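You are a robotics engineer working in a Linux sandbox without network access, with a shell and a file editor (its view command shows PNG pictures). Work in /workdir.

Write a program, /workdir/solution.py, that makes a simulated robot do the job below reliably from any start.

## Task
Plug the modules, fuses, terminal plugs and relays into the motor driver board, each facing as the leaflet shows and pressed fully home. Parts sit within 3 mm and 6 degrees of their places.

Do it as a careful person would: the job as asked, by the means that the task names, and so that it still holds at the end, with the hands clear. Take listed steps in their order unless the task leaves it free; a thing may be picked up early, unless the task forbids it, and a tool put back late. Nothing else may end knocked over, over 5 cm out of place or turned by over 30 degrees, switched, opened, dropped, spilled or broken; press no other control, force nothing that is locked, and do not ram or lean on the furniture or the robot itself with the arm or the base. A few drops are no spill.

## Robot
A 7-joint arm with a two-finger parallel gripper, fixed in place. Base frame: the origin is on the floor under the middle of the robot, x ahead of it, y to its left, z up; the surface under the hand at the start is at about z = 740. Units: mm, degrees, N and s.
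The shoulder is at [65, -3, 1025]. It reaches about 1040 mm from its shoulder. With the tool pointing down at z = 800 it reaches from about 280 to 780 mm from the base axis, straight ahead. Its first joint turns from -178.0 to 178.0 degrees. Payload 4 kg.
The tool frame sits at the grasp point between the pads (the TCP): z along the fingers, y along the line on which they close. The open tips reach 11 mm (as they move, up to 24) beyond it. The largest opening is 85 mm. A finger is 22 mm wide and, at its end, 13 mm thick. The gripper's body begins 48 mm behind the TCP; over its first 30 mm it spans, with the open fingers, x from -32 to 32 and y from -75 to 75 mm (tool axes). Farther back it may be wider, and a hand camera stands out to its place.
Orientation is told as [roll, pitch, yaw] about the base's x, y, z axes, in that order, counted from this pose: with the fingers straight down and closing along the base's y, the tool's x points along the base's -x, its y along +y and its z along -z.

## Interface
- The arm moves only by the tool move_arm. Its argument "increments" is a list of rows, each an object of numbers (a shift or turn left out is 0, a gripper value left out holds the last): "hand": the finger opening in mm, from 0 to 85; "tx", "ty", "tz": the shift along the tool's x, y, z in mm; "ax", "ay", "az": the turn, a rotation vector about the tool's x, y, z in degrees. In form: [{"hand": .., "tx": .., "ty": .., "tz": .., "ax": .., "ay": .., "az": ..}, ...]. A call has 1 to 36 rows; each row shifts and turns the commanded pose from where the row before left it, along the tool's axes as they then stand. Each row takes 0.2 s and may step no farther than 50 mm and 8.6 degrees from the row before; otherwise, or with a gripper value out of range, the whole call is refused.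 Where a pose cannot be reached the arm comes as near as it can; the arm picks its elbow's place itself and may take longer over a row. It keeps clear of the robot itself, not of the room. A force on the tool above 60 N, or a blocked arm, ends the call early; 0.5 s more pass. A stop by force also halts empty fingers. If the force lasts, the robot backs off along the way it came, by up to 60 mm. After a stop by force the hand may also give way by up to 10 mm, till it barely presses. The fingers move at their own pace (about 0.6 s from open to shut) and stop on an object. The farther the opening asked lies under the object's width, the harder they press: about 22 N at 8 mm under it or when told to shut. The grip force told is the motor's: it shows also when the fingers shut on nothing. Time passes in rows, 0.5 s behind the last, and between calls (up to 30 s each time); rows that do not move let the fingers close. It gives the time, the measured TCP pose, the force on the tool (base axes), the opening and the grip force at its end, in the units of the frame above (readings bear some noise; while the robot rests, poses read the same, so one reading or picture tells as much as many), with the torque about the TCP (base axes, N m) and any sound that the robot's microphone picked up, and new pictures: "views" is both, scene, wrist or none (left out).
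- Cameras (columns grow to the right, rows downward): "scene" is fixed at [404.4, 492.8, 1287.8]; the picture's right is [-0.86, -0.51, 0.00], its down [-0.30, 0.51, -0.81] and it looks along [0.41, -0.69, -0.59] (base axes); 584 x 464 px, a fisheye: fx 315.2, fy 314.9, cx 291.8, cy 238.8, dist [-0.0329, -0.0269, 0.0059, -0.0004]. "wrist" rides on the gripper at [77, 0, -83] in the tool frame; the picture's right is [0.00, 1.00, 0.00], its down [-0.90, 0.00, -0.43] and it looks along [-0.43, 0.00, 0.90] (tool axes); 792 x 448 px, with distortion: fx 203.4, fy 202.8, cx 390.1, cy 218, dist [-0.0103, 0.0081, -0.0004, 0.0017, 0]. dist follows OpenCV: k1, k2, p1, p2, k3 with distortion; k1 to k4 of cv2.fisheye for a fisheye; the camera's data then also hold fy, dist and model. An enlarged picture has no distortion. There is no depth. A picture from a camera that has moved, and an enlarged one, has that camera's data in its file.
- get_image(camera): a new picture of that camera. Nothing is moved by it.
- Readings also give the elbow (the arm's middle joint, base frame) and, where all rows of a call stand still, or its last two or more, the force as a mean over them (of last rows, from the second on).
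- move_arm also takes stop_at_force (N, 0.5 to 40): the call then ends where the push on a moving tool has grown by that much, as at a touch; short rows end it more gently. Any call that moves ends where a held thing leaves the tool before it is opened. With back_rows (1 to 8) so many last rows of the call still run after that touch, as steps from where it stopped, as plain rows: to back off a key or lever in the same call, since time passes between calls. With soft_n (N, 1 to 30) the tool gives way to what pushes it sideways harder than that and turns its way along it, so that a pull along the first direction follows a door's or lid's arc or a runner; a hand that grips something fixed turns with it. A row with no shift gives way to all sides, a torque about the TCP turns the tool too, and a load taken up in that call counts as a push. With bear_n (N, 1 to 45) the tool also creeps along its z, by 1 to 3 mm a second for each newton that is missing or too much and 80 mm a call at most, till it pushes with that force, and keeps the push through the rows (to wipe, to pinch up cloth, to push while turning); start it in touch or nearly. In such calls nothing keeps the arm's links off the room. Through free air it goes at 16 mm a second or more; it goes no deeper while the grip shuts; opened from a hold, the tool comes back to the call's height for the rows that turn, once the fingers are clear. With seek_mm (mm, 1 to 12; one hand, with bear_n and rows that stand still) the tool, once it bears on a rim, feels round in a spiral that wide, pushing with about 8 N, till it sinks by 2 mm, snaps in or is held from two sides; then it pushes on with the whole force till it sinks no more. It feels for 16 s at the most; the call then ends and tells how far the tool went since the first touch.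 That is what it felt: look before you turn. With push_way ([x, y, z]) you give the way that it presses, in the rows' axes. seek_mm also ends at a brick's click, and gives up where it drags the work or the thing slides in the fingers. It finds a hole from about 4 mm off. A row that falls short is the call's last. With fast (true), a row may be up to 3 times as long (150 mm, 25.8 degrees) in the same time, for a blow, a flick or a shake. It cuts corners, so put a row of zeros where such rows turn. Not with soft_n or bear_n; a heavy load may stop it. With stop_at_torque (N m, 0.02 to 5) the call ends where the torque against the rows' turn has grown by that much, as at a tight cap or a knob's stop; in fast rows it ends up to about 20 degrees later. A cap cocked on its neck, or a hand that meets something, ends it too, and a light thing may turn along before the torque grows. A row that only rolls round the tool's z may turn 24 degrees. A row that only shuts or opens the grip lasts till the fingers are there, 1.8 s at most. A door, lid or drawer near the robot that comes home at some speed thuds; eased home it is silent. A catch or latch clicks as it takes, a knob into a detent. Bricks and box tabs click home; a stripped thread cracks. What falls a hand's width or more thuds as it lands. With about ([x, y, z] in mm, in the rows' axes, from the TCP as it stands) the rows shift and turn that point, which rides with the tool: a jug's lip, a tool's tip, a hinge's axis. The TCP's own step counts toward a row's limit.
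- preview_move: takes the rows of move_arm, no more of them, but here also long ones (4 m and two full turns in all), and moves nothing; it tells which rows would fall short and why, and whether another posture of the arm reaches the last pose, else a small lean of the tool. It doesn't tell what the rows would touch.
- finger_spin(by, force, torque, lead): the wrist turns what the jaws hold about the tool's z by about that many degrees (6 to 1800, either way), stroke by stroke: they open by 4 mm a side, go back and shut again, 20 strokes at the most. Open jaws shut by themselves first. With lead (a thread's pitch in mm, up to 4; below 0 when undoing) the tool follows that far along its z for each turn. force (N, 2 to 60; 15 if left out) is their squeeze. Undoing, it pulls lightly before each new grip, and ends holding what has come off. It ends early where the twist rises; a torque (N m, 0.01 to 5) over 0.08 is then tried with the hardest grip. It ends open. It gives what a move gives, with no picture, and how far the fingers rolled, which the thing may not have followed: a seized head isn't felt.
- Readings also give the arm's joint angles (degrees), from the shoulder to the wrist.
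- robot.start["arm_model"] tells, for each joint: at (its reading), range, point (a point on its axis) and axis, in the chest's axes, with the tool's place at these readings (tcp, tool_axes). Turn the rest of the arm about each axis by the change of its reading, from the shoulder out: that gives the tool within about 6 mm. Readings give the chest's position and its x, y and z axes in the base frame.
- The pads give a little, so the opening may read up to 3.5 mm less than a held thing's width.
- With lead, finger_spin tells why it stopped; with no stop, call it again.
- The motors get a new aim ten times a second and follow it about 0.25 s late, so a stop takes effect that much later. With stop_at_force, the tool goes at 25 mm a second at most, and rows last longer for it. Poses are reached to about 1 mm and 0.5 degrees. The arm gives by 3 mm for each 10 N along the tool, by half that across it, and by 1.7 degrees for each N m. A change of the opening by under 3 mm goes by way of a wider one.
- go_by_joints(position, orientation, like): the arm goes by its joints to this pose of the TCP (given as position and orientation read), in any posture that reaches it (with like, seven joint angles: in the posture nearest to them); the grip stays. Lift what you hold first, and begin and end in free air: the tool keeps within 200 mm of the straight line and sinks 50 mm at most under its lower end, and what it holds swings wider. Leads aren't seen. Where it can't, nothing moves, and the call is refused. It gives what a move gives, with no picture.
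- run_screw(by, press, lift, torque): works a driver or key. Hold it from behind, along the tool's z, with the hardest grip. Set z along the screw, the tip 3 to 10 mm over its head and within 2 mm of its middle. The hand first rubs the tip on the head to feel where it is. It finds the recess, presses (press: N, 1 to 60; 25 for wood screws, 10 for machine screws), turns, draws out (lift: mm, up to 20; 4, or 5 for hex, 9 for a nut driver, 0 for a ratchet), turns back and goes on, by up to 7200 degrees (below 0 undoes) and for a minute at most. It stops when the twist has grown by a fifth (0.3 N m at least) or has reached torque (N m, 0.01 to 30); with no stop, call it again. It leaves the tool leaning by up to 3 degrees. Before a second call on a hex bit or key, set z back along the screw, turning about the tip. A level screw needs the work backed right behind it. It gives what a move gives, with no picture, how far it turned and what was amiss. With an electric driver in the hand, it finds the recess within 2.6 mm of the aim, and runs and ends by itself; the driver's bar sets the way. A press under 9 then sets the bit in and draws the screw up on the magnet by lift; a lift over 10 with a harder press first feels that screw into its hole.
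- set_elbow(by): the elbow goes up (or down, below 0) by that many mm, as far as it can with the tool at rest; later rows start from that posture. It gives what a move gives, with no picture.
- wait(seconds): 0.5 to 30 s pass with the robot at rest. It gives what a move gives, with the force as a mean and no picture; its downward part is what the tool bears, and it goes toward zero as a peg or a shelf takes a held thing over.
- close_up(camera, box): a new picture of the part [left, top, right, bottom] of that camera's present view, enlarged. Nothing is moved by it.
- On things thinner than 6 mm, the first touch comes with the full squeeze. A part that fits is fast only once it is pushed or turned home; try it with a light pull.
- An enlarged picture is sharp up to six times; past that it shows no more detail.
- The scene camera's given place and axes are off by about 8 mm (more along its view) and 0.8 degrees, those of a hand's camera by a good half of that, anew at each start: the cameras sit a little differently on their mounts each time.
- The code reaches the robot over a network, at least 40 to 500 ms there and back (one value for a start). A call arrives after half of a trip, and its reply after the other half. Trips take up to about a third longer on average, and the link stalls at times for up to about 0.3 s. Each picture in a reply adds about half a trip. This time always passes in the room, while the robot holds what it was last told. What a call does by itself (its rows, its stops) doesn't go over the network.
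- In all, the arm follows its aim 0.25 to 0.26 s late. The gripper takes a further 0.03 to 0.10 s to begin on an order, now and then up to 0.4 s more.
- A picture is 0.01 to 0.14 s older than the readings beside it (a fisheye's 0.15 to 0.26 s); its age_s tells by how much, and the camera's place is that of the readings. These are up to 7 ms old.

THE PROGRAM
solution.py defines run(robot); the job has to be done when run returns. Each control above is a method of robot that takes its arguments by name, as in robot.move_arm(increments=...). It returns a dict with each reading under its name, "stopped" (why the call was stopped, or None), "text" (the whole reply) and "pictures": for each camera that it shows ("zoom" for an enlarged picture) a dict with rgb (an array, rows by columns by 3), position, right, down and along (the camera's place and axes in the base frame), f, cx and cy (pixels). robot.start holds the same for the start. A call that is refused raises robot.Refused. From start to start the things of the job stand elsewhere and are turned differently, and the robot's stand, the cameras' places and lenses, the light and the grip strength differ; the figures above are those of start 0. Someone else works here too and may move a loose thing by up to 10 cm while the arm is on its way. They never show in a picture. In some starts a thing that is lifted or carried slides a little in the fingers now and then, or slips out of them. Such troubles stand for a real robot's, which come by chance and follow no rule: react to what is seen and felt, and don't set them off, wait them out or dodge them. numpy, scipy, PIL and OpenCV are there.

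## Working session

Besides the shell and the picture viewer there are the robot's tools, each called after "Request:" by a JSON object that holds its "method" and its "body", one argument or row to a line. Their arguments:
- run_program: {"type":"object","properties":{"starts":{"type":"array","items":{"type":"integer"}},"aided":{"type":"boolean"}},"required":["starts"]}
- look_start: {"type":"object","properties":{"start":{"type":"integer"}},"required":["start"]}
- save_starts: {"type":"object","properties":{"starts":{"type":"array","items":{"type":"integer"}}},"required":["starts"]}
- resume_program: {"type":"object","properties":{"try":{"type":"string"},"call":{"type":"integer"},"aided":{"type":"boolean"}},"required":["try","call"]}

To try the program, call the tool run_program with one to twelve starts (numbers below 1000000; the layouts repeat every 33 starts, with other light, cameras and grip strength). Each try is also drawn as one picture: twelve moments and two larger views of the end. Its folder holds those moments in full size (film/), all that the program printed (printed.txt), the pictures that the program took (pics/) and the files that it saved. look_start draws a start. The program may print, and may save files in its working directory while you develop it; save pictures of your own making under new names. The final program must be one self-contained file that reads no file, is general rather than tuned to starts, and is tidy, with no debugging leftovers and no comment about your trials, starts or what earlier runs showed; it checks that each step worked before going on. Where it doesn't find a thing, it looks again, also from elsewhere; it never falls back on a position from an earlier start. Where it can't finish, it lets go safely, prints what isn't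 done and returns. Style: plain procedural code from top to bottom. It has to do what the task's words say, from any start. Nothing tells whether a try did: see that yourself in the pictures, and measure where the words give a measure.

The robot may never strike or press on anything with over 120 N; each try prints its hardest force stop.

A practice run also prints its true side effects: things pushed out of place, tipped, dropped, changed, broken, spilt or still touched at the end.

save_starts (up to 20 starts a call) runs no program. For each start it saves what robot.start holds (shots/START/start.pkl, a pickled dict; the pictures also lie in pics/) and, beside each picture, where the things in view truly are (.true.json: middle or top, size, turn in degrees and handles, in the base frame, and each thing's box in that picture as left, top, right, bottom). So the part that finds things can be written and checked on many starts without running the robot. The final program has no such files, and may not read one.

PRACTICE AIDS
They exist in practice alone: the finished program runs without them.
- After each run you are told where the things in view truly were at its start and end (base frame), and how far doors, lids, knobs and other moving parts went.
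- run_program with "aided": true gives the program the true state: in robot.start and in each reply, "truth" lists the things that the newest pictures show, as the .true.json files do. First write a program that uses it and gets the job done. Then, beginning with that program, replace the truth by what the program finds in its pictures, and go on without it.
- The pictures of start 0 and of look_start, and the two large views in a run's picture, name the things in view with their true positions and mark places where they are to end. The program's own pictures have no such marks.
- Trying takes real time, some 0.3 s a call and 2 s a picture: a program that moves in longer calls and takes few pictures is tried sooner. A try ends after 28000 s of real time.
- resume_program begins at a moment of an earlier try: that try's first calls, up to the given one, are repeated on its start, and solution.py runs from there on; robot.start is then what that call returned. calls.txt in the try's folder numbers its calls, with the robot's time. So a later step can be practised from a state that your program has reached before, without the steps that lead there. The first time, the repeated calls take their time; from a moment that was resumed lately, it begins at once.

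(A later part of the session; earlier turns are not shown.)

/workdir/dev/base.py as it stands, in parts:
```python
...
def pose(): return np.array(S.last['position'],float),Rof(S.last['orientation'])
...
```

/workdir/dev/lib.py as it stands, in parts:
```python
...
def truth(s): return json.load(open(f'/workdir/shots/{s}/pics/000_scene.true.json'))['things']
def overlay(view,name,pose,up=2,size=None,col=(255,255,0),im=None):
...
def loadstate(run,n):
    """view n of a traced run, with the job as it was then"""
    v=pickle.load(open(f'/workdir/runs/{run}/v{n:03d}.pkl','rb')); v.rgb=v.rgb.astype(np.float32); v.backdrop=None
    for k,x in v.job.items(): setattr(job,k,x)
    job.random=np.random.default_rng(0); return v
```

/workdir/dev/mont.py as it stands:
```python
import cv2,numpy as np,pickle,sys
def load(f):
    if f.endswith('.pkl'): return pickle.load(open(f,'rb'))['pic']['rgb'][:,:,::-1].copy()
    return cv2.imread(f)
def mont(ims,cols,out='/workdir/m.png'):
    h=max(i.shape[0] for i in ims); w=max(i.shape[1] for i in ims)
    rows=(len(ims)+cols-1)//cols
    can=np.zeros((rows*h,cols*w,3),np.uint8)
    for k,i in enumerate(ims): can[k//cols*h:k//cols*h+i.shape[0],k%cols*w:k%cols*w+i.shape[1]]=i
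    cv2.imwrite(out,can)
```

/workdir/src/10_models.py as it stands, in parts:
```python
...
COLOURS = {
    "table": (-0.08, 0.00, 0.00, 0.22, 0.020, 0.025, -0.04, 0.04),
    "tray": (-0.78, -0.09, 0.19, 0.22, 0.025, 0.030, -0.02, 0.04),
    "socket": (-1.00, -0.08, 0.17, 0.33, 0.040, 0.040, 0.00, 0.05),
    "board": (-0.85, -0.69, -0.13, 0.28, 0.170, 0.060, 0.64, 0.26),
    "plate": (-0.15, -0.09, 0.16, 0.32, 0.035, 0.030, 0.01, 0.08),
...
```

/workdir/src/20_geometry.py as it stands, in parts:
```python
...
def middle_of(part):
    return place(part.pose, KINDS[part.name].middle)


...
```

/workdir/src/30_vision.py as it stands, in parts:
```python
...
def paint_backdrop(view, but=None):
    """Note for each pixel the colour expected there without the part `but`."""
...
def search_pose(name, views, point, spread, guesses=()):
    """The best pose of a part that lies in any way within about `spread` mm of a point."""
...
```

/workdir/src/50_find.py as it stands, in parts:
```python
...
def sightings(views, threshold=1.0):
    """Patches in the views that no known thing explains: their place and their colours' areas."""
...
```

```bash
cd /workdir; cat src/70_work*; cat dev/trace.py
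```

```text
# ---------------------------------------------------------------------------------------------
# Picking, setting down and plugging in
# ---------------------------------------------------------------------------------------------

SQUEEZE = 10  # how far under a part's width the fingers are told to shut
# Where the pins feel for their slots, along the pads and across them.
FEELING = [(0, 0), (0, 0), (1.6, 0), (-1.6, 0), (0, 1.3), (0, -1.3), (3, 0), (-3, 0)]


def without(parts, part):
    return [other for other in parts if other is not part]


def view_of(part):
    view = look(middle_of(part), 70)
    paint_backdrop(view, part)
    return view


def shift_seen(part):
    """How far a loose part lies from where it was seen, judged from here; None if it is gone."""
    stiffness = np.diag([3000.0] * 3 + [2, 2, 300])
    pose, agreement = fit_edges(part.name, part.pose, [view_of(part)], prior=(part.pose, stiffness))
    twist = difference(part.pose, pose, KINDS[part.name].middle)
    if agreement < 0.33 or np.linalg.norm(twist[3:]) > 1.8 or apart(pose, part.pose)[1] > 6:
        return np.zeros(3) if part.confirmed else None
    return twist[3:] * [1, 1, 0] * (0.6 if agreement > 0.6 else 0)


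def come_down(part, tool, tolerance):
    """Bring the fingers down beside a part, gently."""
    part.tried.append((inverse(part.pose) @ tool)[:3, :3])
    out = way_out(tool)
    slide(shifted(tool, 30 * out))
    if not feel(shifted(tool, 4 * out), 4, stride=4):
        feel(tool, 3, stride=1)
    if job.reading["stopped"] and apart(job.tool, tool)[0] > 2.5:
        raise Setback("the fingers met something on their way down")
    edge_to(tool, tolerance)


def hover(plan, opening):
    """Go to the pose over a plan's start; a side that there is no way to counts as tried."""
    try:
        travel(shifted(plan.tool, HOVER * way_out(plan.tool)), opening)
    except Setback:
        plan.part.tried.append((inverse(plan.part.pose) @ plan.tool)[:3, :3])
        raise


def push(plan):
    """Slide a loose part along with the shut fingertips."""
    hover(plan, 0)
    come_down(plan.part, plan.tool, 0.5)
    start = job.tool
    feel(shifted(job.aim, plan.length * plan.way), 6, stride=3)
    plan.part.pose = pushed(plan.part, plan.way, (job.tool - start)[:3, 3] @ plan.way)
    end = shifted(job.tool, UP - 2 * plan.way)
    slide(end, stride=2)
    slide(shifted(end, HOVER * way_out(end)), stride=10)
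    look_again(plan.part)


def pick(plan):
    """Take hold of a loose part and lift it."""
    part = plan.part
    hover(plan, plan.opening)
    shift = shift_seen(part)
    if shift is None:
        raise Setback("it isn't where it was")
    part.pose, tool = shifted(part.pose, shift), shifted(plan.tool, shift)
    come_down(part, tool, 0.45 if KINDS[part.name].symmetric else 0.7)
    part.grip = inverse(job.tool) @ part.pose
    part.grip[1, 3] = (inverse(tool) @ part.pose)[1, 3]
    set_fingers(max(plan.width - SQUEEZE, 0))
    part.width, part.first_grip = job.reading["opening"], part.grip
    if not max(plan.width - 6, 2) < part.width < plan.width + 3:
        set_fingers(plan.opening)
        raise Setback("the fingers didn't close on it as planned")
    job.held = part
    slide(shifted(tool, 6 * UP), stride=3)
    slide(shifted(tool, HOVER * UP), stride=15)
    measure_grip(part)


def measure_grip(part):
    """See how the held part sits in the fingers, where it may slide, turn or jam askew.

    Gives the fit, with its lead over the part facing the other way.
    """
    name, middle, view = part.name, KINDS[part.name].middle, view_of(part)
    expected, closing = job.tool @ part.first_grip, job.tool[:3, 1]
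    sight, level = unit(middle_of(part) - view.camera[:3, 3]), unit(np.cross(closing, UP))
    axes = np.kron(np.eye(2), np.c_[level, closing, np.cross(level, closing)])
    firm, loose = ((expected, axes @ np.diag(stiffness) @ axes.T)
                   for stiffness in ([2e4, 2000, 2e4, 15, 10, 8], [300, 100, 300, 6, 10, 0.5]))
    slips = [np.r_[np.radians(askew * sight + turned * closing), slid * np.cross(sight, closing)]
             for askew, turned, slid in itertools.product((0, -8, 8), (0, -18, 18), (0, -2.5, 2.5))]
    fits = [fit_edges(name, expected, [view], prior=firm)]
    fits += [fit_edges(name, twisted(expected, middle, slip), [view], prior=loose) for slip in slips]
    poses, stiff = [pose for pose, _ in fits], KINDS[name].area / 2
    moves = np.array([difference(expected, pose, middle) @ axes for pose in poses])
    merits = (np.array([edge_support(name, pose, view) for pose in poses])
              + fine_scores(name, poses, [view], doubt=0.5)[0] / 12
              - moves ** 2 @ [stiff, stiff, stiff, 0.7, 1, 0.15] - 4 * (np.arange(len(poses)) > 0))
    fit, = rate_fits(name, [fits[merits.argmax()]], [view])
    part.pose, part.grip = fit.pose, inverse(job.tool) @ fit.pose
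    if merits.argmax() > 0:
        part.first_grip = part.grip
    fit.lead = facing_lead(fit, [view])
    return fit


def let_go(part, spare):
    """Ease off, open the fingers by `spare` mm and draw them away."""
    follow([shifted(job.tool, 0.2 * UP)] * 2)
    job.held = None
    set_fingers(min(part.width + spare, 85), rows=3)
    start, out = job.aim, way_out(job.aim)
    slide(shifted(start, 10 * out), stride=5)
    slide(shifted(start, HOVER * out))


def lower_until_touch(goal):
    if not feel(shifted(goal, 5 * UP), 4, stride=4):
        feel(shifted(goal, -3 * UP), 2.5, stride=0.8)


def put_aside(part):
    """Set the held part down on a free stretch of the table, so that it can be gripped better."""
    for tool in resting_places(part):
        lying = tool @ part.grip
        try:
            travel(shifted(tool, HOVER * UP))
        except Setback:
            if job.held is None:
                raise
            continue
        measure_grip(part)
        if apart(lying @ inverse(part.grip), tool)[1] < 10:
            tool = lying @ inverse(part.grip)
        slide(shifted(tool, 25 * UP))
        lower_until_touch(tool)
        let_go(part, 10)
        rest, found = rest_of(part.name, part.pose), look_again(part)
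        if found is not None and rest_of(part.name, found.pose) != rest:
            job.toppled[part.name, rest] += 1
        return
    raise Setback("there is no place to set it down")


def pushes(home, start, stride):
    """Push down in steps from `start` mm above the tool pose `home`, giving way to the side.

    After each step it gives the tool's height above `home` and the force; it ends at a snap.
    """
    idle, aside = np.array(job.reading["ft_force"]), np.zeros(3)
    outward = unit((home[:3, 3] - job.shoulder) * [1, 1, 0])
    force, job.snapped = np.zeros(3), False
    for height in np.arange(start - stride, -40, -stride):
        goal = shifted(home, aside + height * UP - 0.06 * max(force[2], 0) * outward)
        moved = follow(straight(job.aim, goal, stride / 2 + 0.1) + [goal])
        force = job.reading["ft_force"] - idle
        yield job.tool[2, 3] - home[2, 3], force[2]
        if job.snapped or not moved or np.linalg.norm((job.tool - home)[:2, 3]) > 3.2:
            return
        aside[:2] += force[:2] / 8 * (force[2] > 2)


def push_in(home, pins):
    """Push the held part's pins into the slots under them; tells whether they went in."""
    touch = None
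    for height, force in pushes(home, pins + 1, 2.5):
        if job.snapped:
            return True
        if force < 2.5 and height < pins - 4.5:
            return False
        if touch is None and force > 2:
            touch = height
        if force > 15 and touch - height < 0.9:
            return False
        if force > 22:
            return True
    return False


def in_socket(name, pose, seat):
    """Whether a part at some pose has its pins in the socket and faces the right way."""
    x, y, height = (inverse(seat) @ pose)[:3, 3]
    return (np.hypot(x, y) < 2.2 and -3 < height < KINDS[name].pin_length - 0.5
            and min(apart(pose, turned)[1] for turned in twins(name, seat)) < 14)


def best_seat(part, seat):
    """The seat, turned by half a turn if that suits the grip; None if the grip doesn't allow it."""
    poses, widths = inverse(part.grip)[None], np.array([part.width])
    costs = [seating_costs(part, shifted(pose, 3 * UP), poses, widths)[0]
             for pose in twins(part.name, seat)]
    return twins(part.name, seat)[np.argmin(costs)] if np.isfinite(min(costs)) else None


def plug_in(part, seat):
    """Feel the held part into its socket and let go of it there; tells whether that worked."""
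    pins, seat = KINDS[part.name].pin_length, best_seat(part, seat)
    if seat is None:
        return False
    travel(shifted(seat @ inverse(part.grip), (pins + 40) * UP))
    for along, across in FEELING:
        slide(shifted(seat @ inverse(part.grip), (pins + 14) * UP))
        fit = measure_grip(part)
        if fit.agreement < 0.25 or min(part.lead, 200) + fit.lead < 0 or best_seat(part, seat) is None:
            return False
        home = seat @ inverse(part.grip)
        closing = unit(home[:3, 1] * [1, 1, 0])
        home = shifted(home, along * np.cross(closing, UP) + across * closing)
        slide(shifted(home, (pins + 12) * UP), stride=8)
        if feel(shifted(home, (pins + 3) * UP), 4, stride=3):
            slide(shifted(job.tool, 15 * UP), stride=5)
            continue
        edge_to(shifted(home, (pins + 2.5) * UP), 0.8)
        if push_in(home, pins):
            if not job.snapped:
                follow([shifted(job.tool, -1.5 * UP)] * 2)
                measure_grip(part)
            if job.snapped or in_socket(part.name, part.pose, seat):
                let_go(part, 8)
                part.pose = seat
                return True
        slide(shifted(job.tool, (pins + 6) * UP), stride=4)
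    return False


def looks_home(part, views):
    """Whether a plugged part shows in the views as it should at its seat."""
    stiffness = np.diag([3000, 3000, 3000, 5, 5, 5])
    fit, = rate_fits(part.name, [fit_edges(part.name, part.pose, views, prior=(part.pose, stiffness))],
                     views)
    distance, angle = apart(fit.pose, part.pose)
    return (fit.agreement > 0.4 and fit.match > 0.3 and distance < 2.2 and angle < 5
            and facing_lead(fit, views) > -30)


def press_home(part):
    """Press a part that stands in its socket with the fingertips; tells whether it feels home."""
    opening, top = KINDS[part.name].press
    turns = turn("z", [0, 180] if opening else [0, 180, 90, 270]) @ TOOL_DOWN
    tools = part.pose @ make_pose(turns, (top + tip_reach(opening)) * UP)
    openings = np.full(len(tools), opening)
    costs = reach_costs(tools) + room_costs(tools, openings, openings, surroundings(part))
    costs += abs(posture(tools)[0] - job.reading["joint angles"]).max(1) / 200
    home = tools[costs.argmin()]
    travel(shifted(home, 45 * UP), opening)
    slide(shifted(home, 14 * UP))
    touched = feel(shifted(home, -2.5 * UP), 3, stride=2)
    height = job.tool[2, 3] - home[2, 3]
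    if touched and height < KINDS[part.name].pin_length + 2:
        for height, force in pushes(home, height, 4):
            if force > 28 or height < -3:
                break
    slide(shifted(job.tool, 8 * UP), stride=4)
    slide(shifted(home, HOVER * UP))
    return touched and (job.snapped and abs(height) < 2.5 or -1.6 < height < 0.8)


def make_sure(part):
    """Look at a plugged part from two sides and press it; tells whether it is home."""
    views = []
    for _ in range(2):
        views.append(look_anew(middle_of(part), 80, views))
        paint_backdrop(views[-1], part)
    fit = search_pose(part.name, views, middle_of(part), 4, [part.pose, shifted(part.pose, 3 * UP)])
    if fit.agreement > 0.45 and fit.match > 0.3 and not in_socket(part.name, fit.pose, part.pose):
        return False
    return press_home(part)


def get_free():
    """After a setback: put down what is still held and lift the hand clear of everything."""
    part = job.held
    if part is not None:
        height = above_ground(place(part.pose, KINDS[part.name].hull)).min()
        try:
            lower_until_touch(shifted(job.tool, -max(height, 0) * UP))
            let_go(part, 10)
        except Setback:
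            pass
    tips = place(job.tool, corners(finger_boxes(0, 85)).reshape(-1, 3))[:, 2].min()
    if tips < job.table + HOVER:
        slide(shifted(job.tool, (job.table + HOVER + 5 - tips) * UP), stride=8)


def look_again(part):
    """Forget where a part was and find it afresh; gives it if it is near its old place."""
    job.loose, job.fitted = without(job.loose, part), without(job.fitted, part)
    point, known = middle_of(part), len(job.loose)
    if not (above_ground(point) < 30 and inspect(point) and part.name not in missing()):
        search_for(part.name, point)
    for found in job.loose[known:]:
        if found.name == part.name and np.linalg.norm(middle_of(found) - point) < 30:
            found.pose = min(twins(part.name, found.pose), key=lambda pose: apart(pose, part.pose)[1])
            found.tried, found.confirmed = part.tried, apart(found.pose, part.pose)[0] < 2.5
            return found
    return None


def plans(name, seat):
    """Steps that would bring one of a kind of part nearer to a seat, the best first.

    What lies on the socket is taken away first. A part that can't be gripped is pushed to
    where it can be; failing that, its neighbours are moved.
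    """
    parts = sorted((part for part in job.loose if part.name == name),
                   key=lambda part: apart(part.pose, job.tool)[0] + 200 * len(part.tried))
    yield from (SimpleNamespace(action="press", part=part)
                for part in parts if in_socket(name, part.pose, seat))
    room = KINDS[name].solid + [[-2, -2, 0], [2, 2, 30]]
    in_the_way = [part for part in job.loose if clearance(seat[None], room, [part_body(part)])[0] < 0]
    targets = in_the_way or parts
    yield from (plan_grip(part, seat if part.name == name else None) for part in targets)
    yield from map(plan_push, targets)
    neighbours = [other for part in targets for other in without(job.loose, part)
                  if apart(part.pose, other.pose)[0] < 80]
    yield from map(plan_grip, neighbours)
    yield from map(plan_push, neighbours)


def carry_out(plan, seat):
    """Take one step towards filling a seat; tells whether its part is home now."""
    part, job.snapped = plan.part, False
    if plan.action == "push":
        push(plan)
        return False
    if plan.action != "press":
        pick(plan)
        if plan.action == "move" or not plug_in(part, seat):
            put_aside(part)
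            return False
    part.pose = seat
    job.loose, job.fitted = without(job.loose, part), job.fitted + [part]
    if job.snapped and looks_home(part, [view_of(part)]) or make_sure(part):
        return True
    look_again(part)
    return False


def fill(spot):
    """Get a part into one of the PLACES; tells whether it is home."""
    label, name, _, _ = spot
    seat = seat_of(spot)
    for attempt in range(14):
        if attempt == 8:
            job.loose = []
            follow_up(survey(1), 1.0, -2.5)
        if not any(part.name == name for part in job.loose):
            search_for(name)
        plan = next(filter(None, plans(name, seat)), None)
        if plan is None:
            return False
        try:
            if carry_out(plan, seat):
                return True
        except Setback as setback:
            print(f"{label}: {setback}")
            get_free()
            look_again(plan.part)
    return False


def review():
    """Look over the board once more; a place whose part doesn't pass goes back on the list."""
    views = board_views(0)
    for spot in [spot for spot in PLACES if spot not in job.todo]:
        part = min(job.fitted, key=lambda part: apart(part.pose, seat_of(spot))[0])
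        near = sorted((view for view in views if inside(view, project(view, middle_of(part)), 40)),
                      key=lambda view: -pixels_per_mm(view, middle_of(part)))[:3]
        for view in near:
            paint_backdrop(view, part)
        if not (near and looks_home(part, near) or make_sure(part)):
            job.todo.append(spot)
            look_again(part)


def begin(robot):
    """Note what the robot tells of itself at the start."""
    job.robot, job.random = robot, np.random.default_rng(0)
    job.held, job.board, job.leaflet, job.loose, job.fitted = None, None, None, [], []
    job.offsets = []
    job.todo, job.snapped, job.searches, job.toppled = list(PLACES), False, 0, Counter()
    note(robot.start)
    job.aim = job.tool
    pan, lift = robot.start["arm_model"]["point"][:2]
    chest = make_pose(np.transpose(robot.start["chest axes"]), robot.start["chest position"])
    job.shoulder = place(chest, np.array([pan[0], pan[1], lift[2]]))
    wrist = robot.start["pictures"]["wrist"]
    job.mount = inverse(job.tool) @ camera_pose(wrist)
    job.lens = SimpleNamespace(size=np.array(wrist["rgb"].shape[1::-1]), focal=wrist["f"],
                               centre=np.array([wrist["cx"], wrist["cy"]]))


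def run(robot):
    begin(robot)
    try:
        follow_up(set_up(), 1.0, -2.5)
        for name in missing():
            if name in missing():
                search_for(name)
        for _ in range(3):
            for spot in list(job.todo):
                if fill(spot):
                    job.todo.remove(spot)
            review()
            if not job.todo:
                break
        travel(aimed(0, 0, job.board[:3, 3], 280), 85)
    except (Setback, robot.Refused) as setback:
        print(f"Stopped: {setback}")
        get_free()
    print("Not done: " + ", ".join(spot[0] for spot in job.todo) if job.todo else "All parts are home.")


import pickle, time, traceback, copy
np.set_printoptions(precision=2,suppress=True,linewidth=200)
DEV=SimpleNamespace(n=0,depth=0,last=None,calls=0,pics=0,steps=None,truth=None,t0=time.time(),limit=1800)
def LOG(*a):
    with open('log.txt','a') as f: print('%6.1f'%job.reading['time'],' '*DEV.depth,*a,file=f)
def state():
    return {k:v for k,v in vars(job).items() if k not in('robot','reading','random')}|{'reading':{k:v for k,v in job.reading.items() if k not in('pictures','arm_model','truth')}}
def savev(name,view):
    v=SimpleNamespace(**{k:x for k,x in vars(view).items() if k not in('backdrop','blockers','rgb')}); v.rgb=view.rgb.round().clip(0,255).astype(np.uint8); v.job=state(); v.truth=DEV.truth
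    pickle.dump(v,open(name+'.pkl','wb'))
def dump(name): pickle.dump(state(),open(name+'.pkl','wb'))
def desc(p): return '%s %s tilt %.0f yaw %.0f'%(p.name,middle_of(p).round(1),np.degrees(np.arccos(np.clip(p.pose[2,2],-1,1))),np.degrees(np.arctan2(p.pose[1,0],p.pose[0,0])))
def terr(p):
    if not DEV.truth: return ''
    T=DEV.truth['things'] if isinstance(DEV.truth,dict) else DEV.truth
    T=[t for t in T if all(w in t['name'] for w in p.name.split())]
    if not T: return ' T?'
    m=middle_of(p); t=min(T,key=lambda t:np.linalg.norm(m-t['centre']))
    return ' TRUE d%s tilt %+.0f yaw %+.0f'%((m-t['centre']).round(1),np.degrees(np.arccos(np.clip(p.pose[2,2],-1,1)))-t['tilt'],(np.degrees(np.arctan2(p.pose[1,0],p.pose[0,0]))-t['yaw']+(90 if KINDS[p.name].symmetric else 180))%(180 if KINDS[p.name].symmetric else 360)-(90 if KINDS[p.name].symmetric else 180))
class Spy:
    def __init__(s,r): s.r=r
    def __getattr__(s,k): return getattr(s.r,k)
    def close_up(s,**k):
        if time.time()-DEV.t0>DEV.limit: raise RuntimeError('dev time limit')
        r=s.r.close_up(**k); DEV.truth=r.get('truth'); return r
def wrap(name,before=None,after=None):
    f=globals()[name]
    def g(*a,**k):
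        if before: 
            t=before(*a,**k)
            if t is not None: LOG(name,t)
        DEV.depth+=1
        try: r=f(*a,**k)
        except Setback as e:
            DEV.depth-=1
            if not getattr(e,'logged',0): LOG(name,'SETBACK',e,('short %d'%DEV.short) if name=='travel' else ''); e.logged=1
            raise
        DEV.depth-=1
        if after:
            t=after(r,*a,**k)
            if t is not None: LOG(name,'->',t)
        return r
    globals()[name]=g
def _look(r,*a,**k):
    DEV.n+=1; r.n=DEV.n; savev('v%03d'%DEV.n,r); DEV.last=r
wrap('look',None,_look)
def _note(r,reply):
    st=str(reply.get('stopped') or ''); h=reply.get('heard')
    if (h and h!='snap') or (st and 'as much as was asked' not in st): return 'HEARD %s STOPPED %s F %s open %s'%(h,st[:90],reply['ft_force'],reply['opening'])
wrap('note',None,_note)
def _fe(r,*a,**k): DEV.fe=r
wrap('fit_edges',None,_fe)
def _rf(r,*a): DEV.rf=getattr(DEV,'rf',[])[-3:]+[r]
wrap('rate_fits',None,_rf)
def _fl(r,*a): DEV.fl=r
wrap('facing_lead',None,_fl)
wrap('calibrate',None,lambda r,*a:'%s board %s'%(r,job.board[:3,3]))
wrap('set_up',None,lambda r:dump('job') or 'table %.2f leaflet %s'%(job.table,job.leaflet[:3,3]))
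wrap('search_pose',None,lambda r,n,v,*a:'%s v%s agree %.2f match %.2f lead %.0f merit %.0f'%(desc(r),[x.n for x in v],r.agreement,r.match,r.lead,r.merit))
wrap('inspect',None,lambda r,p:'FOUND '+desc(job.loose[-1])+' lead %.0f'%job.loose[-1].lead+terr(job.loose[-1]) if r else 'NOTHING at %s'%p.round())
wrap('follow_up',None,lambda r,*a:'missing %s'%dict(missing()))
wrap('search_for',lambda *a:a); wrap('survey',lambda *a:a)
wrap('fill',lambda s:'=== %s'%s[0],lambda r,s:None if r else 'FAILED')
def _plan(b,p,*a):
    DEV.calls+=1; dump('plan%02d'%DEV.calls)
    if b is None: return '#%d NONE '%DEV.calls+desc(p)
    if b.action=='push': return '#%d %s cost %.1f PUSH %s L%d lean %.0f up %s'%(DEV.calls,desc(p),b.cost,b.way,b.length,lean_of(b.tool),b.tool[2,:3])
    return '#%d %s cost %.1f %s w%.0f o%.0f lean %.0f/%.0f tried %d'%(DEV.calls,desc(p),b.cost,'' if b.action=='plug' else 'ASIDE',b.width,b.opening,lean_of(b.tool),lean_of(inverse(p.pose)@b.tool),len(p.tried))
wrap('plan_grip',None,_plan); wrap('plan_push',None,_plan); wrap('pushed',None,lambda r,p,w,l:None if isinstance(l,int) else 'length %.1f expect %s yaw %.0f'%(l,place(r,KINDS[p.name].middle),np.degrees(np.arctan2(r[1,0],r[0,0]))))
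wrap('shift_seen',None,lambda r,p:'%s v%d agree %.2f'%(r,DEV.n,DEV.fe[1]))
wrap('edge_to',None,lambda r,g,*a:'err %s Fz %.1f'%((job.tool[:3,3]-g[:3,3]).round(1),job.reading['ft_force'][2]))
def _mg0(p): DEV.g=p.first_grip
def _mg(r,p):
    m=KINDS[p.name].middle; d=difference(DEV.g,p.grip,m); return '%s v%d agree %.2f match %.1f lead %.0f r%s t%s open %.1f %s'%(p.name,DEV.n,r.agreement,r.match,r.lead,np.degrees(d[:3]).round(0),d[3:].round(1),job.reading['opening'],'' if p.first_grip is DEV.g else 'SLID')+terr(p)
wrap('measure_grip',_mg0,_mg)
_pushes=pushes
def pushes(*a):
    DEV.steps=[]
    for h,f in _pushes(*a):
        DEV.steps.append('%.1f:%.0f'%(h,f)); yield h,f
wrap('push_in',None,lambda r,home,*a:'%s snap %s off %s | %s'%(r,job.snapped,(job.tool-home)[:3,3].round(1),' '.join(DEV.steps)))
def _fs(r,*a): DEV.short=getattr(DEV,'short',0)+r
wrap('falls_short',None,_fs)
def _tr0(*a): DEV.short=0
def _tr(r,*a):
    j=np.array(job.reading['joint angles'])
    if abs(j[4])>80 or abs(j[2])>60 or abs(j[6])>170 or DEV.short: return 'JOINTS %s model %s previews refused %d'%(j.round(),posture(job.tool[None])[0][0].round(),DEV.short)
wrap('unwind',lambda:'UNWIND %s'%job.reading['joint angles'],lambda r:'%s %s'%(job.reading['joint angles'],job.reading['stopped']))
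wrap('travel',_tr0,_tr); wrap('pick'); wrap('plug_in',None,lambda r,*a:None if r else 'FALSE'); wrap('put_aside',None,lambda r,p:desc(p))
def _lh0(p,v): DEV.rf=[]; DEV.fl=np.nan
def _lh(r,p,v):
    f=DEV.rf[0][0]; return '%s %s v%s agree %.2f match %.1f lead %.0f d %s ang %.1f'%('ok' if r else 'DOUBT',p.name,[x.n for x in v],f.agreement,f.match,DEV.fl,(f.pose-p.pose)[:3,3].round(1),apart(f.pose,p.pose)[1])
wrap('looks_home',_lh0,_lh)
def _ph0(p): DEV.steps=[]
wrap('press_home',_ph0,lambda r,p:'%s %s snap %s | %s'%(r,p.name,job.snapped,' '.join(DEV.steps))); wrap('get_free',lambda:''); wrap('make_sure',None,lambda r,p:r); wrap('review',lambda:'')
_run=run
def run(robot):
    t0=time.process_time(); DEV.t0=time.time()
    try: _run(Spy(robot))
    except Exception: LOG(traceback.format_exc()); print('CRASH')
    LOG('END cpu %.0f pics %d todo %s'%(time.process_time()-t0,DEV.n,[s[0] for s in job.todo])); dump('end')
```

```bash
cd /workdir; ls runs | tail -5; ls runs/022*/ | head -20; grep -n "^ *2[2-5][0-9][0-9]\." runs/022*/log.txt | cut -c1-200 | head -120; cat dev/lib.py
```

```text
019_start9
020_start0
021_start0
022_start16
023_start0
calls.txt
end.pkl
film
film.png
job.pkl
log.txt
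pics
plan01.pkl
plan02.pkl
plan03.pkl
plan04.pkl
plan05.pkl
plan06.pkl
plan07.pkl
plan08.pkl
plan09.pkl
plan10.pkl
plan100.pkl
plan101.pkl
plan102.pkl
445:2204.6    measure_grip -> red fuse v244 agree 0.87 match 2.3 lead 70 r[-2.  0. -2.] t[-0.1  0.1 -0.2] open 18.7 SLID TRUE d[ 0.7  0.1 -0.1] tilt -2 yaw +1
446:2223.1     search_pose -> red fuse [ 376.  -210.4  741.6] tilt 85 yaw -80 v[245, 246] agree 0.76 match 2.79 lead 315 merit 943
447:2223.1    inspect -> FOUND red fuse [ 376.  -210.4  741.6] tilt 85 yaw -80 lead 315 TRUE d[-0.   0.6 -0.4] tilt -2 yaw -0
448:2223.1   put_aside -> red fuse [ 375.7 -210.7  742.3] tilt 87 yaw -80
449:2223.1   plan_grip -> #49 red fuse [ 376.  -210.4  741.6] tilt 85 yaw -80 cost 9.1  w19 o28 lean 62/22 tried 1
450:2232.0    shift_seen -> [-0.11 -0.15  0.  ] v247 agree 0.83
451:2239.8    edge_to -> err [-0.3 -0.2  0.4] Fz -0.1
452:2244.0    measure_grip -> red fuse v248 agree 0.82 match 2.2 lead 70 r[ 0.  0. -0.] t[0.6 0.2 0.2] open 18.8  TRUE d[-0.2  0.1 -0.6] tilt -2 yaw -0
453:2252.1   DROPPING red fuse [ 37. -37.  64.]
454:2253.7   get_free 
455:2253.7   search_for ('red fuse', array([528.46, -62.4 , 817.69]))
456:2261.5      search_pose -> red fuse [446.4 -63.5 742.3] tilt 87 yaw -86 v[250, 251] agree 0.65 match 2.60 lead 195 merit 819
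457:2261.5     inspect -> FOUND red fuse [446.4 -63.5 742.3] tilt 87 yaw -86 lead 195 TRUE d[0.4 0.5 0.3] tilt -0 yaw +1
458:2261.5    follow_up -> missing {}
459:2261.5   plan_grip -> #50 red fuse [446.4 -63.5 742.3] tilt 87 yaw -86 cost 11.5  w19 o28 lean 49/37 tried 0
460:2275.3    shift_seen -> [ 0.03 -0.01 -0.  ] v252 agree 0.68
461:2283.0    edge_to -> err [-0.1  0.2 -0.1] Fz -0.2
462:2287.1    measure_grip -> red fuse v253 agree 0.86 match 2.1 lead 70 r[-2.  6.  1.] t[ 1.9  0.1 -0.2] open 18.7 SLID TRUE d[-0.1  0.4 -1.1] tilt -3 yaw +0
463:2287.1   plug_in -> FALSE
464:2293.3    measure_grip -> red fuse v254 agree 0.92 match 2.0 lead 70 r[-0.  2. -0.] t[-0.2  0.2  0.1] open 18.7 SLID TRUE d[-0.2  0.  -0.7] tilt -1 yaw +1
465:2312.0     search_pose -> red fuse [ 375.8 -210.5  742.3] tilt 87 yaw 121 v[255, 256] agree 0.78 match 2.84 lead 316 merit 935
466:2312.0    inspect -> FOUND red fuse [ 375.8 -210.5  742.3] tilt 87 yaw 121 lead 316 TRUE d[-0.2 -0.5  0.3] tilt -0 yaw +0
467:2312.0   put_aside -> red fuse [ 375.5 -210.7  742.4] tilt 87 yaw -60
468:2312.0   plan_grip -> #51 red fuse [ 375.8 -210.5  742.3] tilt 87 yaw -59 cost 11.9  w19 o28 lean 57/30 tried 1
469:2320.9    shift_seen -> [-0.08  0.22 -0.  ] v257 agree 0.92
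470:2329.6    edge_to -> err [ 0.2  0.4 -0.4] Fz 1.0
471:2333.8    measure_grip -> red fuse v258 agree 0.88 match 2.0 lead 70 r[-3. -1.  3.] t[1.3 0.5 0. ] open 19.3 SLID TRUE d[ 0.8 -0.1  0.4] tilt -1 yaw +0
472:2344.1    measure_grip -> red fuse v259 agree 0.93 match 0.4 lead 70 r[-0.  2. -0.] t[-0.  -0.2  0.2] open 19.3 SLID TRUE d[0.1 0.4 0.2] tilt +1 yaw +0
473:2351.1    edge_to -> err [0.1 0.3 0.1] Fz 0.1
474:2356.2    push_in -> True snap True off [ 0.2 -0.3  0.2] | 5.8:2 5.0:6 3.5:8 0.2:8
475:2361.3   looks_home -> ok red fuse v[260] agree 0.95 match 1.9 lead 70 d [-0.2 -0.1  0.2] ang 1.3
476:2361.3  fill === MOTOR 1
477:2361.3   plan_grip -> #52 wide plug [ 619.7 -195.9  750.2] tilt 0 yaw 159 cost 1.8  w14 o23 lean 0/0 tried 0
478:2368.5    shift_seen -> [ 0.01 -0.19  0.  ] v261 agree 0.95
479:2376.3    edge_to -> err [-0.6 -0.6  0.3] Fz -0.8
480:2380.6    measure_grip -> wide plug v262 agree 0.74 match 1.2 lead 144 r[ 1. -2.  0.] t[ 0.1 -0.2  1.1] open 14.0 SLID TRUE d[-0.6  0.2 -0.5] tilt +2 yaw -1
481:2388.8   DROPPING wide plug [-16.  64.  63.]
482:2390.3   get_free 
483:2390.3   search_for ('wide plug', array([629.11,  -9.57, 816.84]))
484:2400.4      search_pose -> wide plug [629.1   4.2 763.9] tilt 89 yaw -160 v[264, 265] agree 0.42 match 1.48 lead 30 merit 768
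485:2400.4      search_pose -> narrow plug [628.7   3.9 768.7] tilt 92 yaw 159 v[264, 265] agree 0.70 match 2.44 lead 107 merit 817
486:2400.4     inspect -> FOUND narrow plug [628.7   3.9 768.7] tilt 92 yaw 159 lead 107 TRUE d[ 257.7 -181.1   18.7] tilt +92 yaw +100
487:2415.3      search_pose -> wide plug [627.5   5.5 764.3] tilt 27 yaw 174 v[266, 267] agree 0.30 match 0.13 lead 16 merit 86
488:2415.3      search_pose -> narrow plug [630.6   3.6 766.1] tilt 131 yaw 92 v[266, 267] agree 0.54 match 0.53 lead 10 merit 118
489:2415.3     inspect -> NOTHING at [629.   6. 749.]
490:2415.3    follow_up -> missing {'wide plug': 1}
491:2424.5    follow_up -> missing {'wide plug': 1}
492:2429.6    follow_up -> missing {'wide plug': 1}
493:2435.7     search_pose -> display module [633.5   5.6 776.3] tilt 102 yaw 98 v[270, 271] agree 0.30 match -0.39 lead 9 merit -125
494:2435.7     search_pose -> grey fuse [631.2   2.1 771.2] tilt 121 yaw 92 v[270, 271] agree 0.32 match -0.03 lead 3 merit 20
495:2435.7     search_pose -> narrow plug [631.    4.7 760.1] tilt 93 yaw 25 v[270, 271] agree 0.66 match 0.49 lead 13 merit 93
496:2435.7    inspect -> NOTHING at [629. -10. 774.]
497:2435.7    survey (1,)
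498:2466.1    follow_up -> missing {'wide plug': 1}
499:2466.1    survey (2,)
500:2484.9    follow_up -> missing {'wide plug': 1}
501:2484.9    survey (3,)
502:2487.4     travel SETBACK there is no free way for the arm short 0
503:2487.4     travel SETBACK there is no free way for the arm short 0
504:2487.4     travel SETBACK there is no free way for the arm short 0
505:2498.8     travel -> JOINTS [ 23.   3.  -6. 129.  81.  13. -93.] model [ 81.   5.  55. 130.  75.   8. -87.] previews refused 0
506:2501.0     travel -> JOINTS [ 36.   3. -19. 130.  83.  14. -95.] model [0. 0. 0. 0. 0. 0. 0.] previews refused 0
507:2508.7     inspect -> NOTHING at [535. 207. 749.]
508:2514.6      search_pose -> grey fuse [628.4  14.3 763.6] tilt 98 yaw -58 v[292, 293] agree 0.35 match 0.62 lead 1 merit 84
509:2514.6      search_pose -> narrow plug [629.6   7.1 759.4] tilt 99 yaw -99 v[292, 293] agree 0.58 match 0.73 lead 9 merit 94
510:2514.6     inspect -> NOTHING at [635. -13. 749.]
511:2527.5     inspect -> NOTHING at [ 560. -173.  749.]
512:2533.8     inspect -> NOTHING at [ 644. -170.  749.]
513:2540.9     inspect -> NOTHING at [ 560. -142.  749.]
514:2547.8     inspect -> NOTHING at [ 485. -363.  749.]
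515:2547.8    follow_up -> missing {'wide plug': 1}
516:2547.8   plan_grip -> #53 wide plug [364.6 -63.2 750.2] tilt 0 yaw -122 cost 2.1  w14 o23 lean 0/0 tried 0
517:2557.1    shift_seen -> [ 0.02  0.11 -0.  ] v302 agree 0.95
518:2562.8    edge_to -> err [0.1 0.  0.3] Fz -0.4
519:2567.4    measure_grip -> wide plug v303 agree 0.93 match 1.5 lead 133 r[ 0. -2.  0.] t[-0.1  0.5  0.8] open 13.8 SLID TRUE d[ 0.1 -0.1 -0. ] tilt +0 yaw -0
520:2575.7    measure_grip -> wide plug v304 agree 0.83 match 0.2 lead 52 r[ 0.  2. -0.] t[ 0.1 -0.3  0. ] open 13.8 SLID TRUE d[ 0.4 -0.4 -0.4] tilt -1 yaw +0
521:2584.9    edge_to -> err [-0.5  0.6 -0.2] Fz -1.1
522:2592.2    push_in -> True snap True off [-0.7 -0.2 -0.4] | 7.1:2 5.9:6 5.0:9 4.0:10 3.1:14 -0.4:10
523:2596.9   looks_home -> ok wide plug v[305] agree 0.90 match 0.7 lead 88 d [-0.6  0.3  0.1] ang 1.0
524:2596.9  fill === MOTOR 2
525:2596.9   plan_grip -> #54 wide plug [526.4 211.6 754.2] tilt 0 yaw -108 cost 2.0  w14 o23 lean 0/0 tried 0
import glob,sys,json,pickle,time
sys.path.insert(0,'/workdir/dev')
for _f in sorted(glob.glob('/workdir/src/*.py')):
    exec(compile(open(_f).read(),_f,'exec'),globals())
from mont import mont
np.set_printoptions(precision=2,suppress=True,linewidth=200)
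def truth(s): return json.load(open(f'/workdir/shots/{s}/pics/000_scene.true.json'))['things']
def overlay(view,name,pose,up=2,size=None,col=(255,255,0),im=None):
    kind=KINDS[name]; pts,_,_=edge_points(kind.boxes,0.25)
    o=place(inverse(pose),view.camera[:3,3]); d=pts-o
    ok=np.concatenate([(1-np.minimum(cast(kind.boxes,o,q)[0],1))*np.linalg.norm(q,axis=1)<.15 for q in np.array_split(d,len(d)//2000+1)])
    if im is None: im=cv2.resize((255*(np.clip(view.rgb[:,:,::-1],0,255)/255.)**.7).astype(np.uint8),None,fx=up,fy=up,interpolation=cv2.INTER_CUBIC)
    q=((project(view,place(pose,pts[ok]))+.5)*up-.5).round().astype(int); k=(q>=0).all(1)&(q<im.shape[1::-1]).all(1); im[q[k,1],q[k,0]]=col
    if size:
        m=(q.min(0)+q.max(0))//2; im=cv2.getRectSubPix(im,size,(float(m[0]),float(m[1])))
    return im
def loadv(f,cal=True):
    v=pickle.load(open(f,'rb')); v.rgb=v.rgb.astype(np.float32); v.backdrop=None
    if cal: v.camera=mounted(v.told,job.mount_error)
    return v
def loadjob(d):
    for k,v in pickle.load(open(d+'/job.pkl','rb')).items(): setattr(job,k,v)
    job.random=np.random.default_rng(0); job.shoulder=np.array([60.,0,1025]); job.loose=[]; job.fitted=[]; job.held=None; job.toppled=Counter(); job.reading={'opening':85,'joint angles':[0,30,0,90,0,60,0]}
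def kname(n): return next(k for k in KINDS if all(w in n for w in k.split()))
def bgr(v): return np.clip(v.rgb[:,:,::-1],0,255).astype(np.uint8).copy()
def loadstate(run,n):
    """view n of a traced run, with the job as it was then"""
    v=pickle.load(open(f'/workdir/runs/{run}/v{n:03d}.pkl','rb')); v.rgb=v.rgb.astype(np.float32); v.backdrop=None
    for k,x in v.job.items(): setattr(job,k,x)
    job.random=np.random.default_rng(0); return v
```

```bash
cd /workdir; export OMP_NUM_THREADS=1; cat > dev/q7.py <<'E'
from lib import *
vs=[loadstate('022_start16',n) for n in (264,265)]
print([ (t['name'],t['centre'],t['tilt'],t['yaw']) for t in (vs[1].truth['things'] if isinstance(vs[1].truth,dict) else vs[1].truth) if 'plug' in t['name']])
for v in vs: paint_backdrop(v)
p=np.array([629.,4,749]); ims=[]
sp=[s for v in vs for s in sightings([v],0.5)]
for s in sp: print(s.point,{list(COLOURS)[k]:round(a) for k,a in s.areas.items()})
for name in ('wide plug','narrow plug'):
  for P in (p,np.array([629.,4,765])):
    f=search_pose(name,vs,P,7); print(name,middle_of(f),f.pose[2,:3],f.agreement,f.match,f.lead,f.merit)
    ims+=[overlay(v,name,f.pose,up=2,size=(440,400)) for v in vs]
cv2.imwrite('/workdir/m.png',np.vstack([np.hstack(ims[:4]),np.hstack(ims[4:])]))
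E
cd dev; python3 q7.py
```

```text
[('plug-in relay', [728.0, 203.0, 761.0], 0, 48.0), ('plug-in relay', [420.0, 127.0, 761.0], 0, -15.0), ('plug-in relay', [554.0, -200.0, 753.0], 82, -90.0), ('wide terminal plug', [526.0, 212.0, 754.0], 0, -108.0), ('wide terminal plug', [628.0, 4.0, 764.0], 90, -63.0), ('wide terminal plug', [365.0, -63.0, 750.0], 0, -122.0), ('narrow terminal plug', [371.0, 185.0, 750.0], 0, 59.0)]
[616.94  69.18 749.12] {'black': 5, 'white': 1126, 'orange': 0, 'brown': 0, 'red': 0, 'grey': 1532, 'purple': 0, 'green': 0}
[624.63   4.44 749.12] {'black': 0, 'white': 0, 'orange': 0, 'brown': 0, 'red': 0, 'grey': 0, 'purple': 0, 'green': 365}
[609.81  40.08 749.12] {'black': 0, 'white': 10, 'orange': 0, 'brown': 0, 'red': 0, 'grey': 218, 'purple': 0, 'green': 0}
[656.56 -21.36 749.12] {'black': 22, 'white': 0, 'orange': 0, 'brown': 0, 'red': 0, 'grey': 1, 'purple': 0, 'green': 0}
[633.54  30.14 749.12] {'black': 1, 'white': 0, 'orange': 0, 'brown': 0, 'red': 0, 'grey': 0, 'purple': 0, 'green': 336}
wide plug [629.2    7.53 764.26] [0.76 0.64 0.1 ] 0.36129032258064514 1.4851730234080784 0.42356239199170886 769.2834246382673
wide plug [628.99   6.54 763.91] [0.33 0.88 0.33] 0.3443396226415094 1.5894032169862156 40.77481099112674 805.9237907448338
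narrow plug [628.67   3.86 768.68] [ 1.    0.03 -0.03] 0.7024793388429752 2.434219263703439 112.86583936767067 822.1378873583416
narrow plug [628.68   3.88 768.69] [ 1.    0.04 -0.02] 0.7008196721311475 2.428971274208027 106.55896632593408 818.8501045368507
```

View /workdir/m.png

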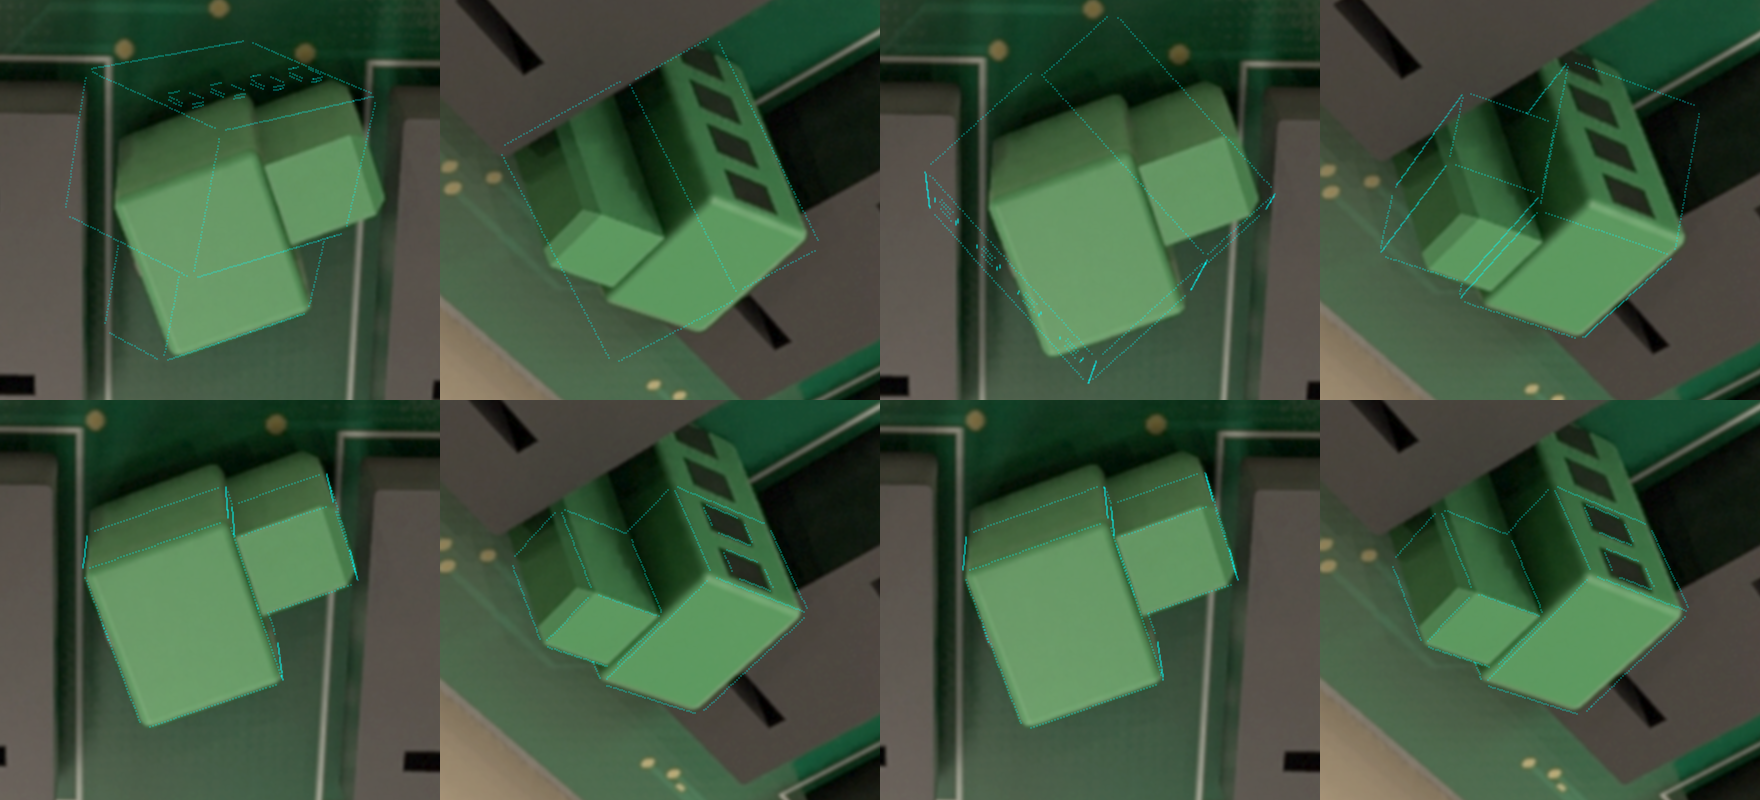

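```bash
cd /workdir; cat dev/ed.py; cp -r src src_v4; cat dev/t12.py; cat dev/x_drop.py
```

```text
def sub(f,a,b,n=1):
    f='/workdir/'+f; s=open(f).read(); assert s.count(a)==n,(f,a,s.count(a)); open(f,'w').write(s.replace(a,b))
def cut(f,a,b,new):
    f='/workdir/'+f; s=open(f).read(); i=s.index(a); j=s.index(b,i) if b else len(s); open(f,'w').write(s[:i]+new+s[j:])
from lib import *
import glob
# start 16: the far fuse
for f in sorted(glob.glob('/workdir/runs/019_start16/plan*.pkl'))[5:9]:
    for k,x in pickle.load(open(f,'rb')).items(): setattr(job,k,x)
    job.random=np.random.default_rng(0); job.held=None
    for p in job.loose: p.tried=[]
    p=[p for p in job.loose if p.name=='grey fuse']
    if not p: continue
    p=p[0]; print(f[-10:],middle_of(p),plan_grip(p,seat_for(p)) is not None); q=plan_push(p); print(q and (q.way,q.length,q.cost,lean_of(q.tool)))
    if q:
        goal=shifted(q.tool,HOVER*way_out(q.tool))
        for i,st in enumerate(routes(goal)):
            ps=route(st)
            if keeps_clear(ps,[85,0],[table_body(45)]) and keeps_clear(ps,[85,0],surroundings()) and within_reach(ps[4::2]): print('route',i); break
        p.pose=pushed(p,q.way,q.length); g=plan_grip(p,seat_for(p)); print(g and (g.action,g.cost))

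_plug=plug_in; DROPS=Counter({'grey fuse':2,'brown fuse':2,'red fuse':2,'narrow plug':2,'wide plug':1,'stepper driver':1,'display module':1,'relay':1}); _rng=np.random.default_rng(5)
def plug_in(part,seat):
    s=best_seat(part,seat)
    if s is None or not DROPS[part.name]: return _plug(part,seat)
    DROPS[part.name]-=1
    tool=shifted(s@inverse(part.grip),50*UP); p=place(job.board,np.r_[_rng.uniform(-1,1,2)*[120,70],0])
    try: travel(shifted(tool,(p-s[:3,3])*[1,1,0]))
    except Setback: travel(tool)
    LOG('DROPPING',part.name,place(inverse(job.board),middle_of(part)).round())
    set_fingers(part.width+12); job.held=None; raise Setback('dropped on purpose')
```

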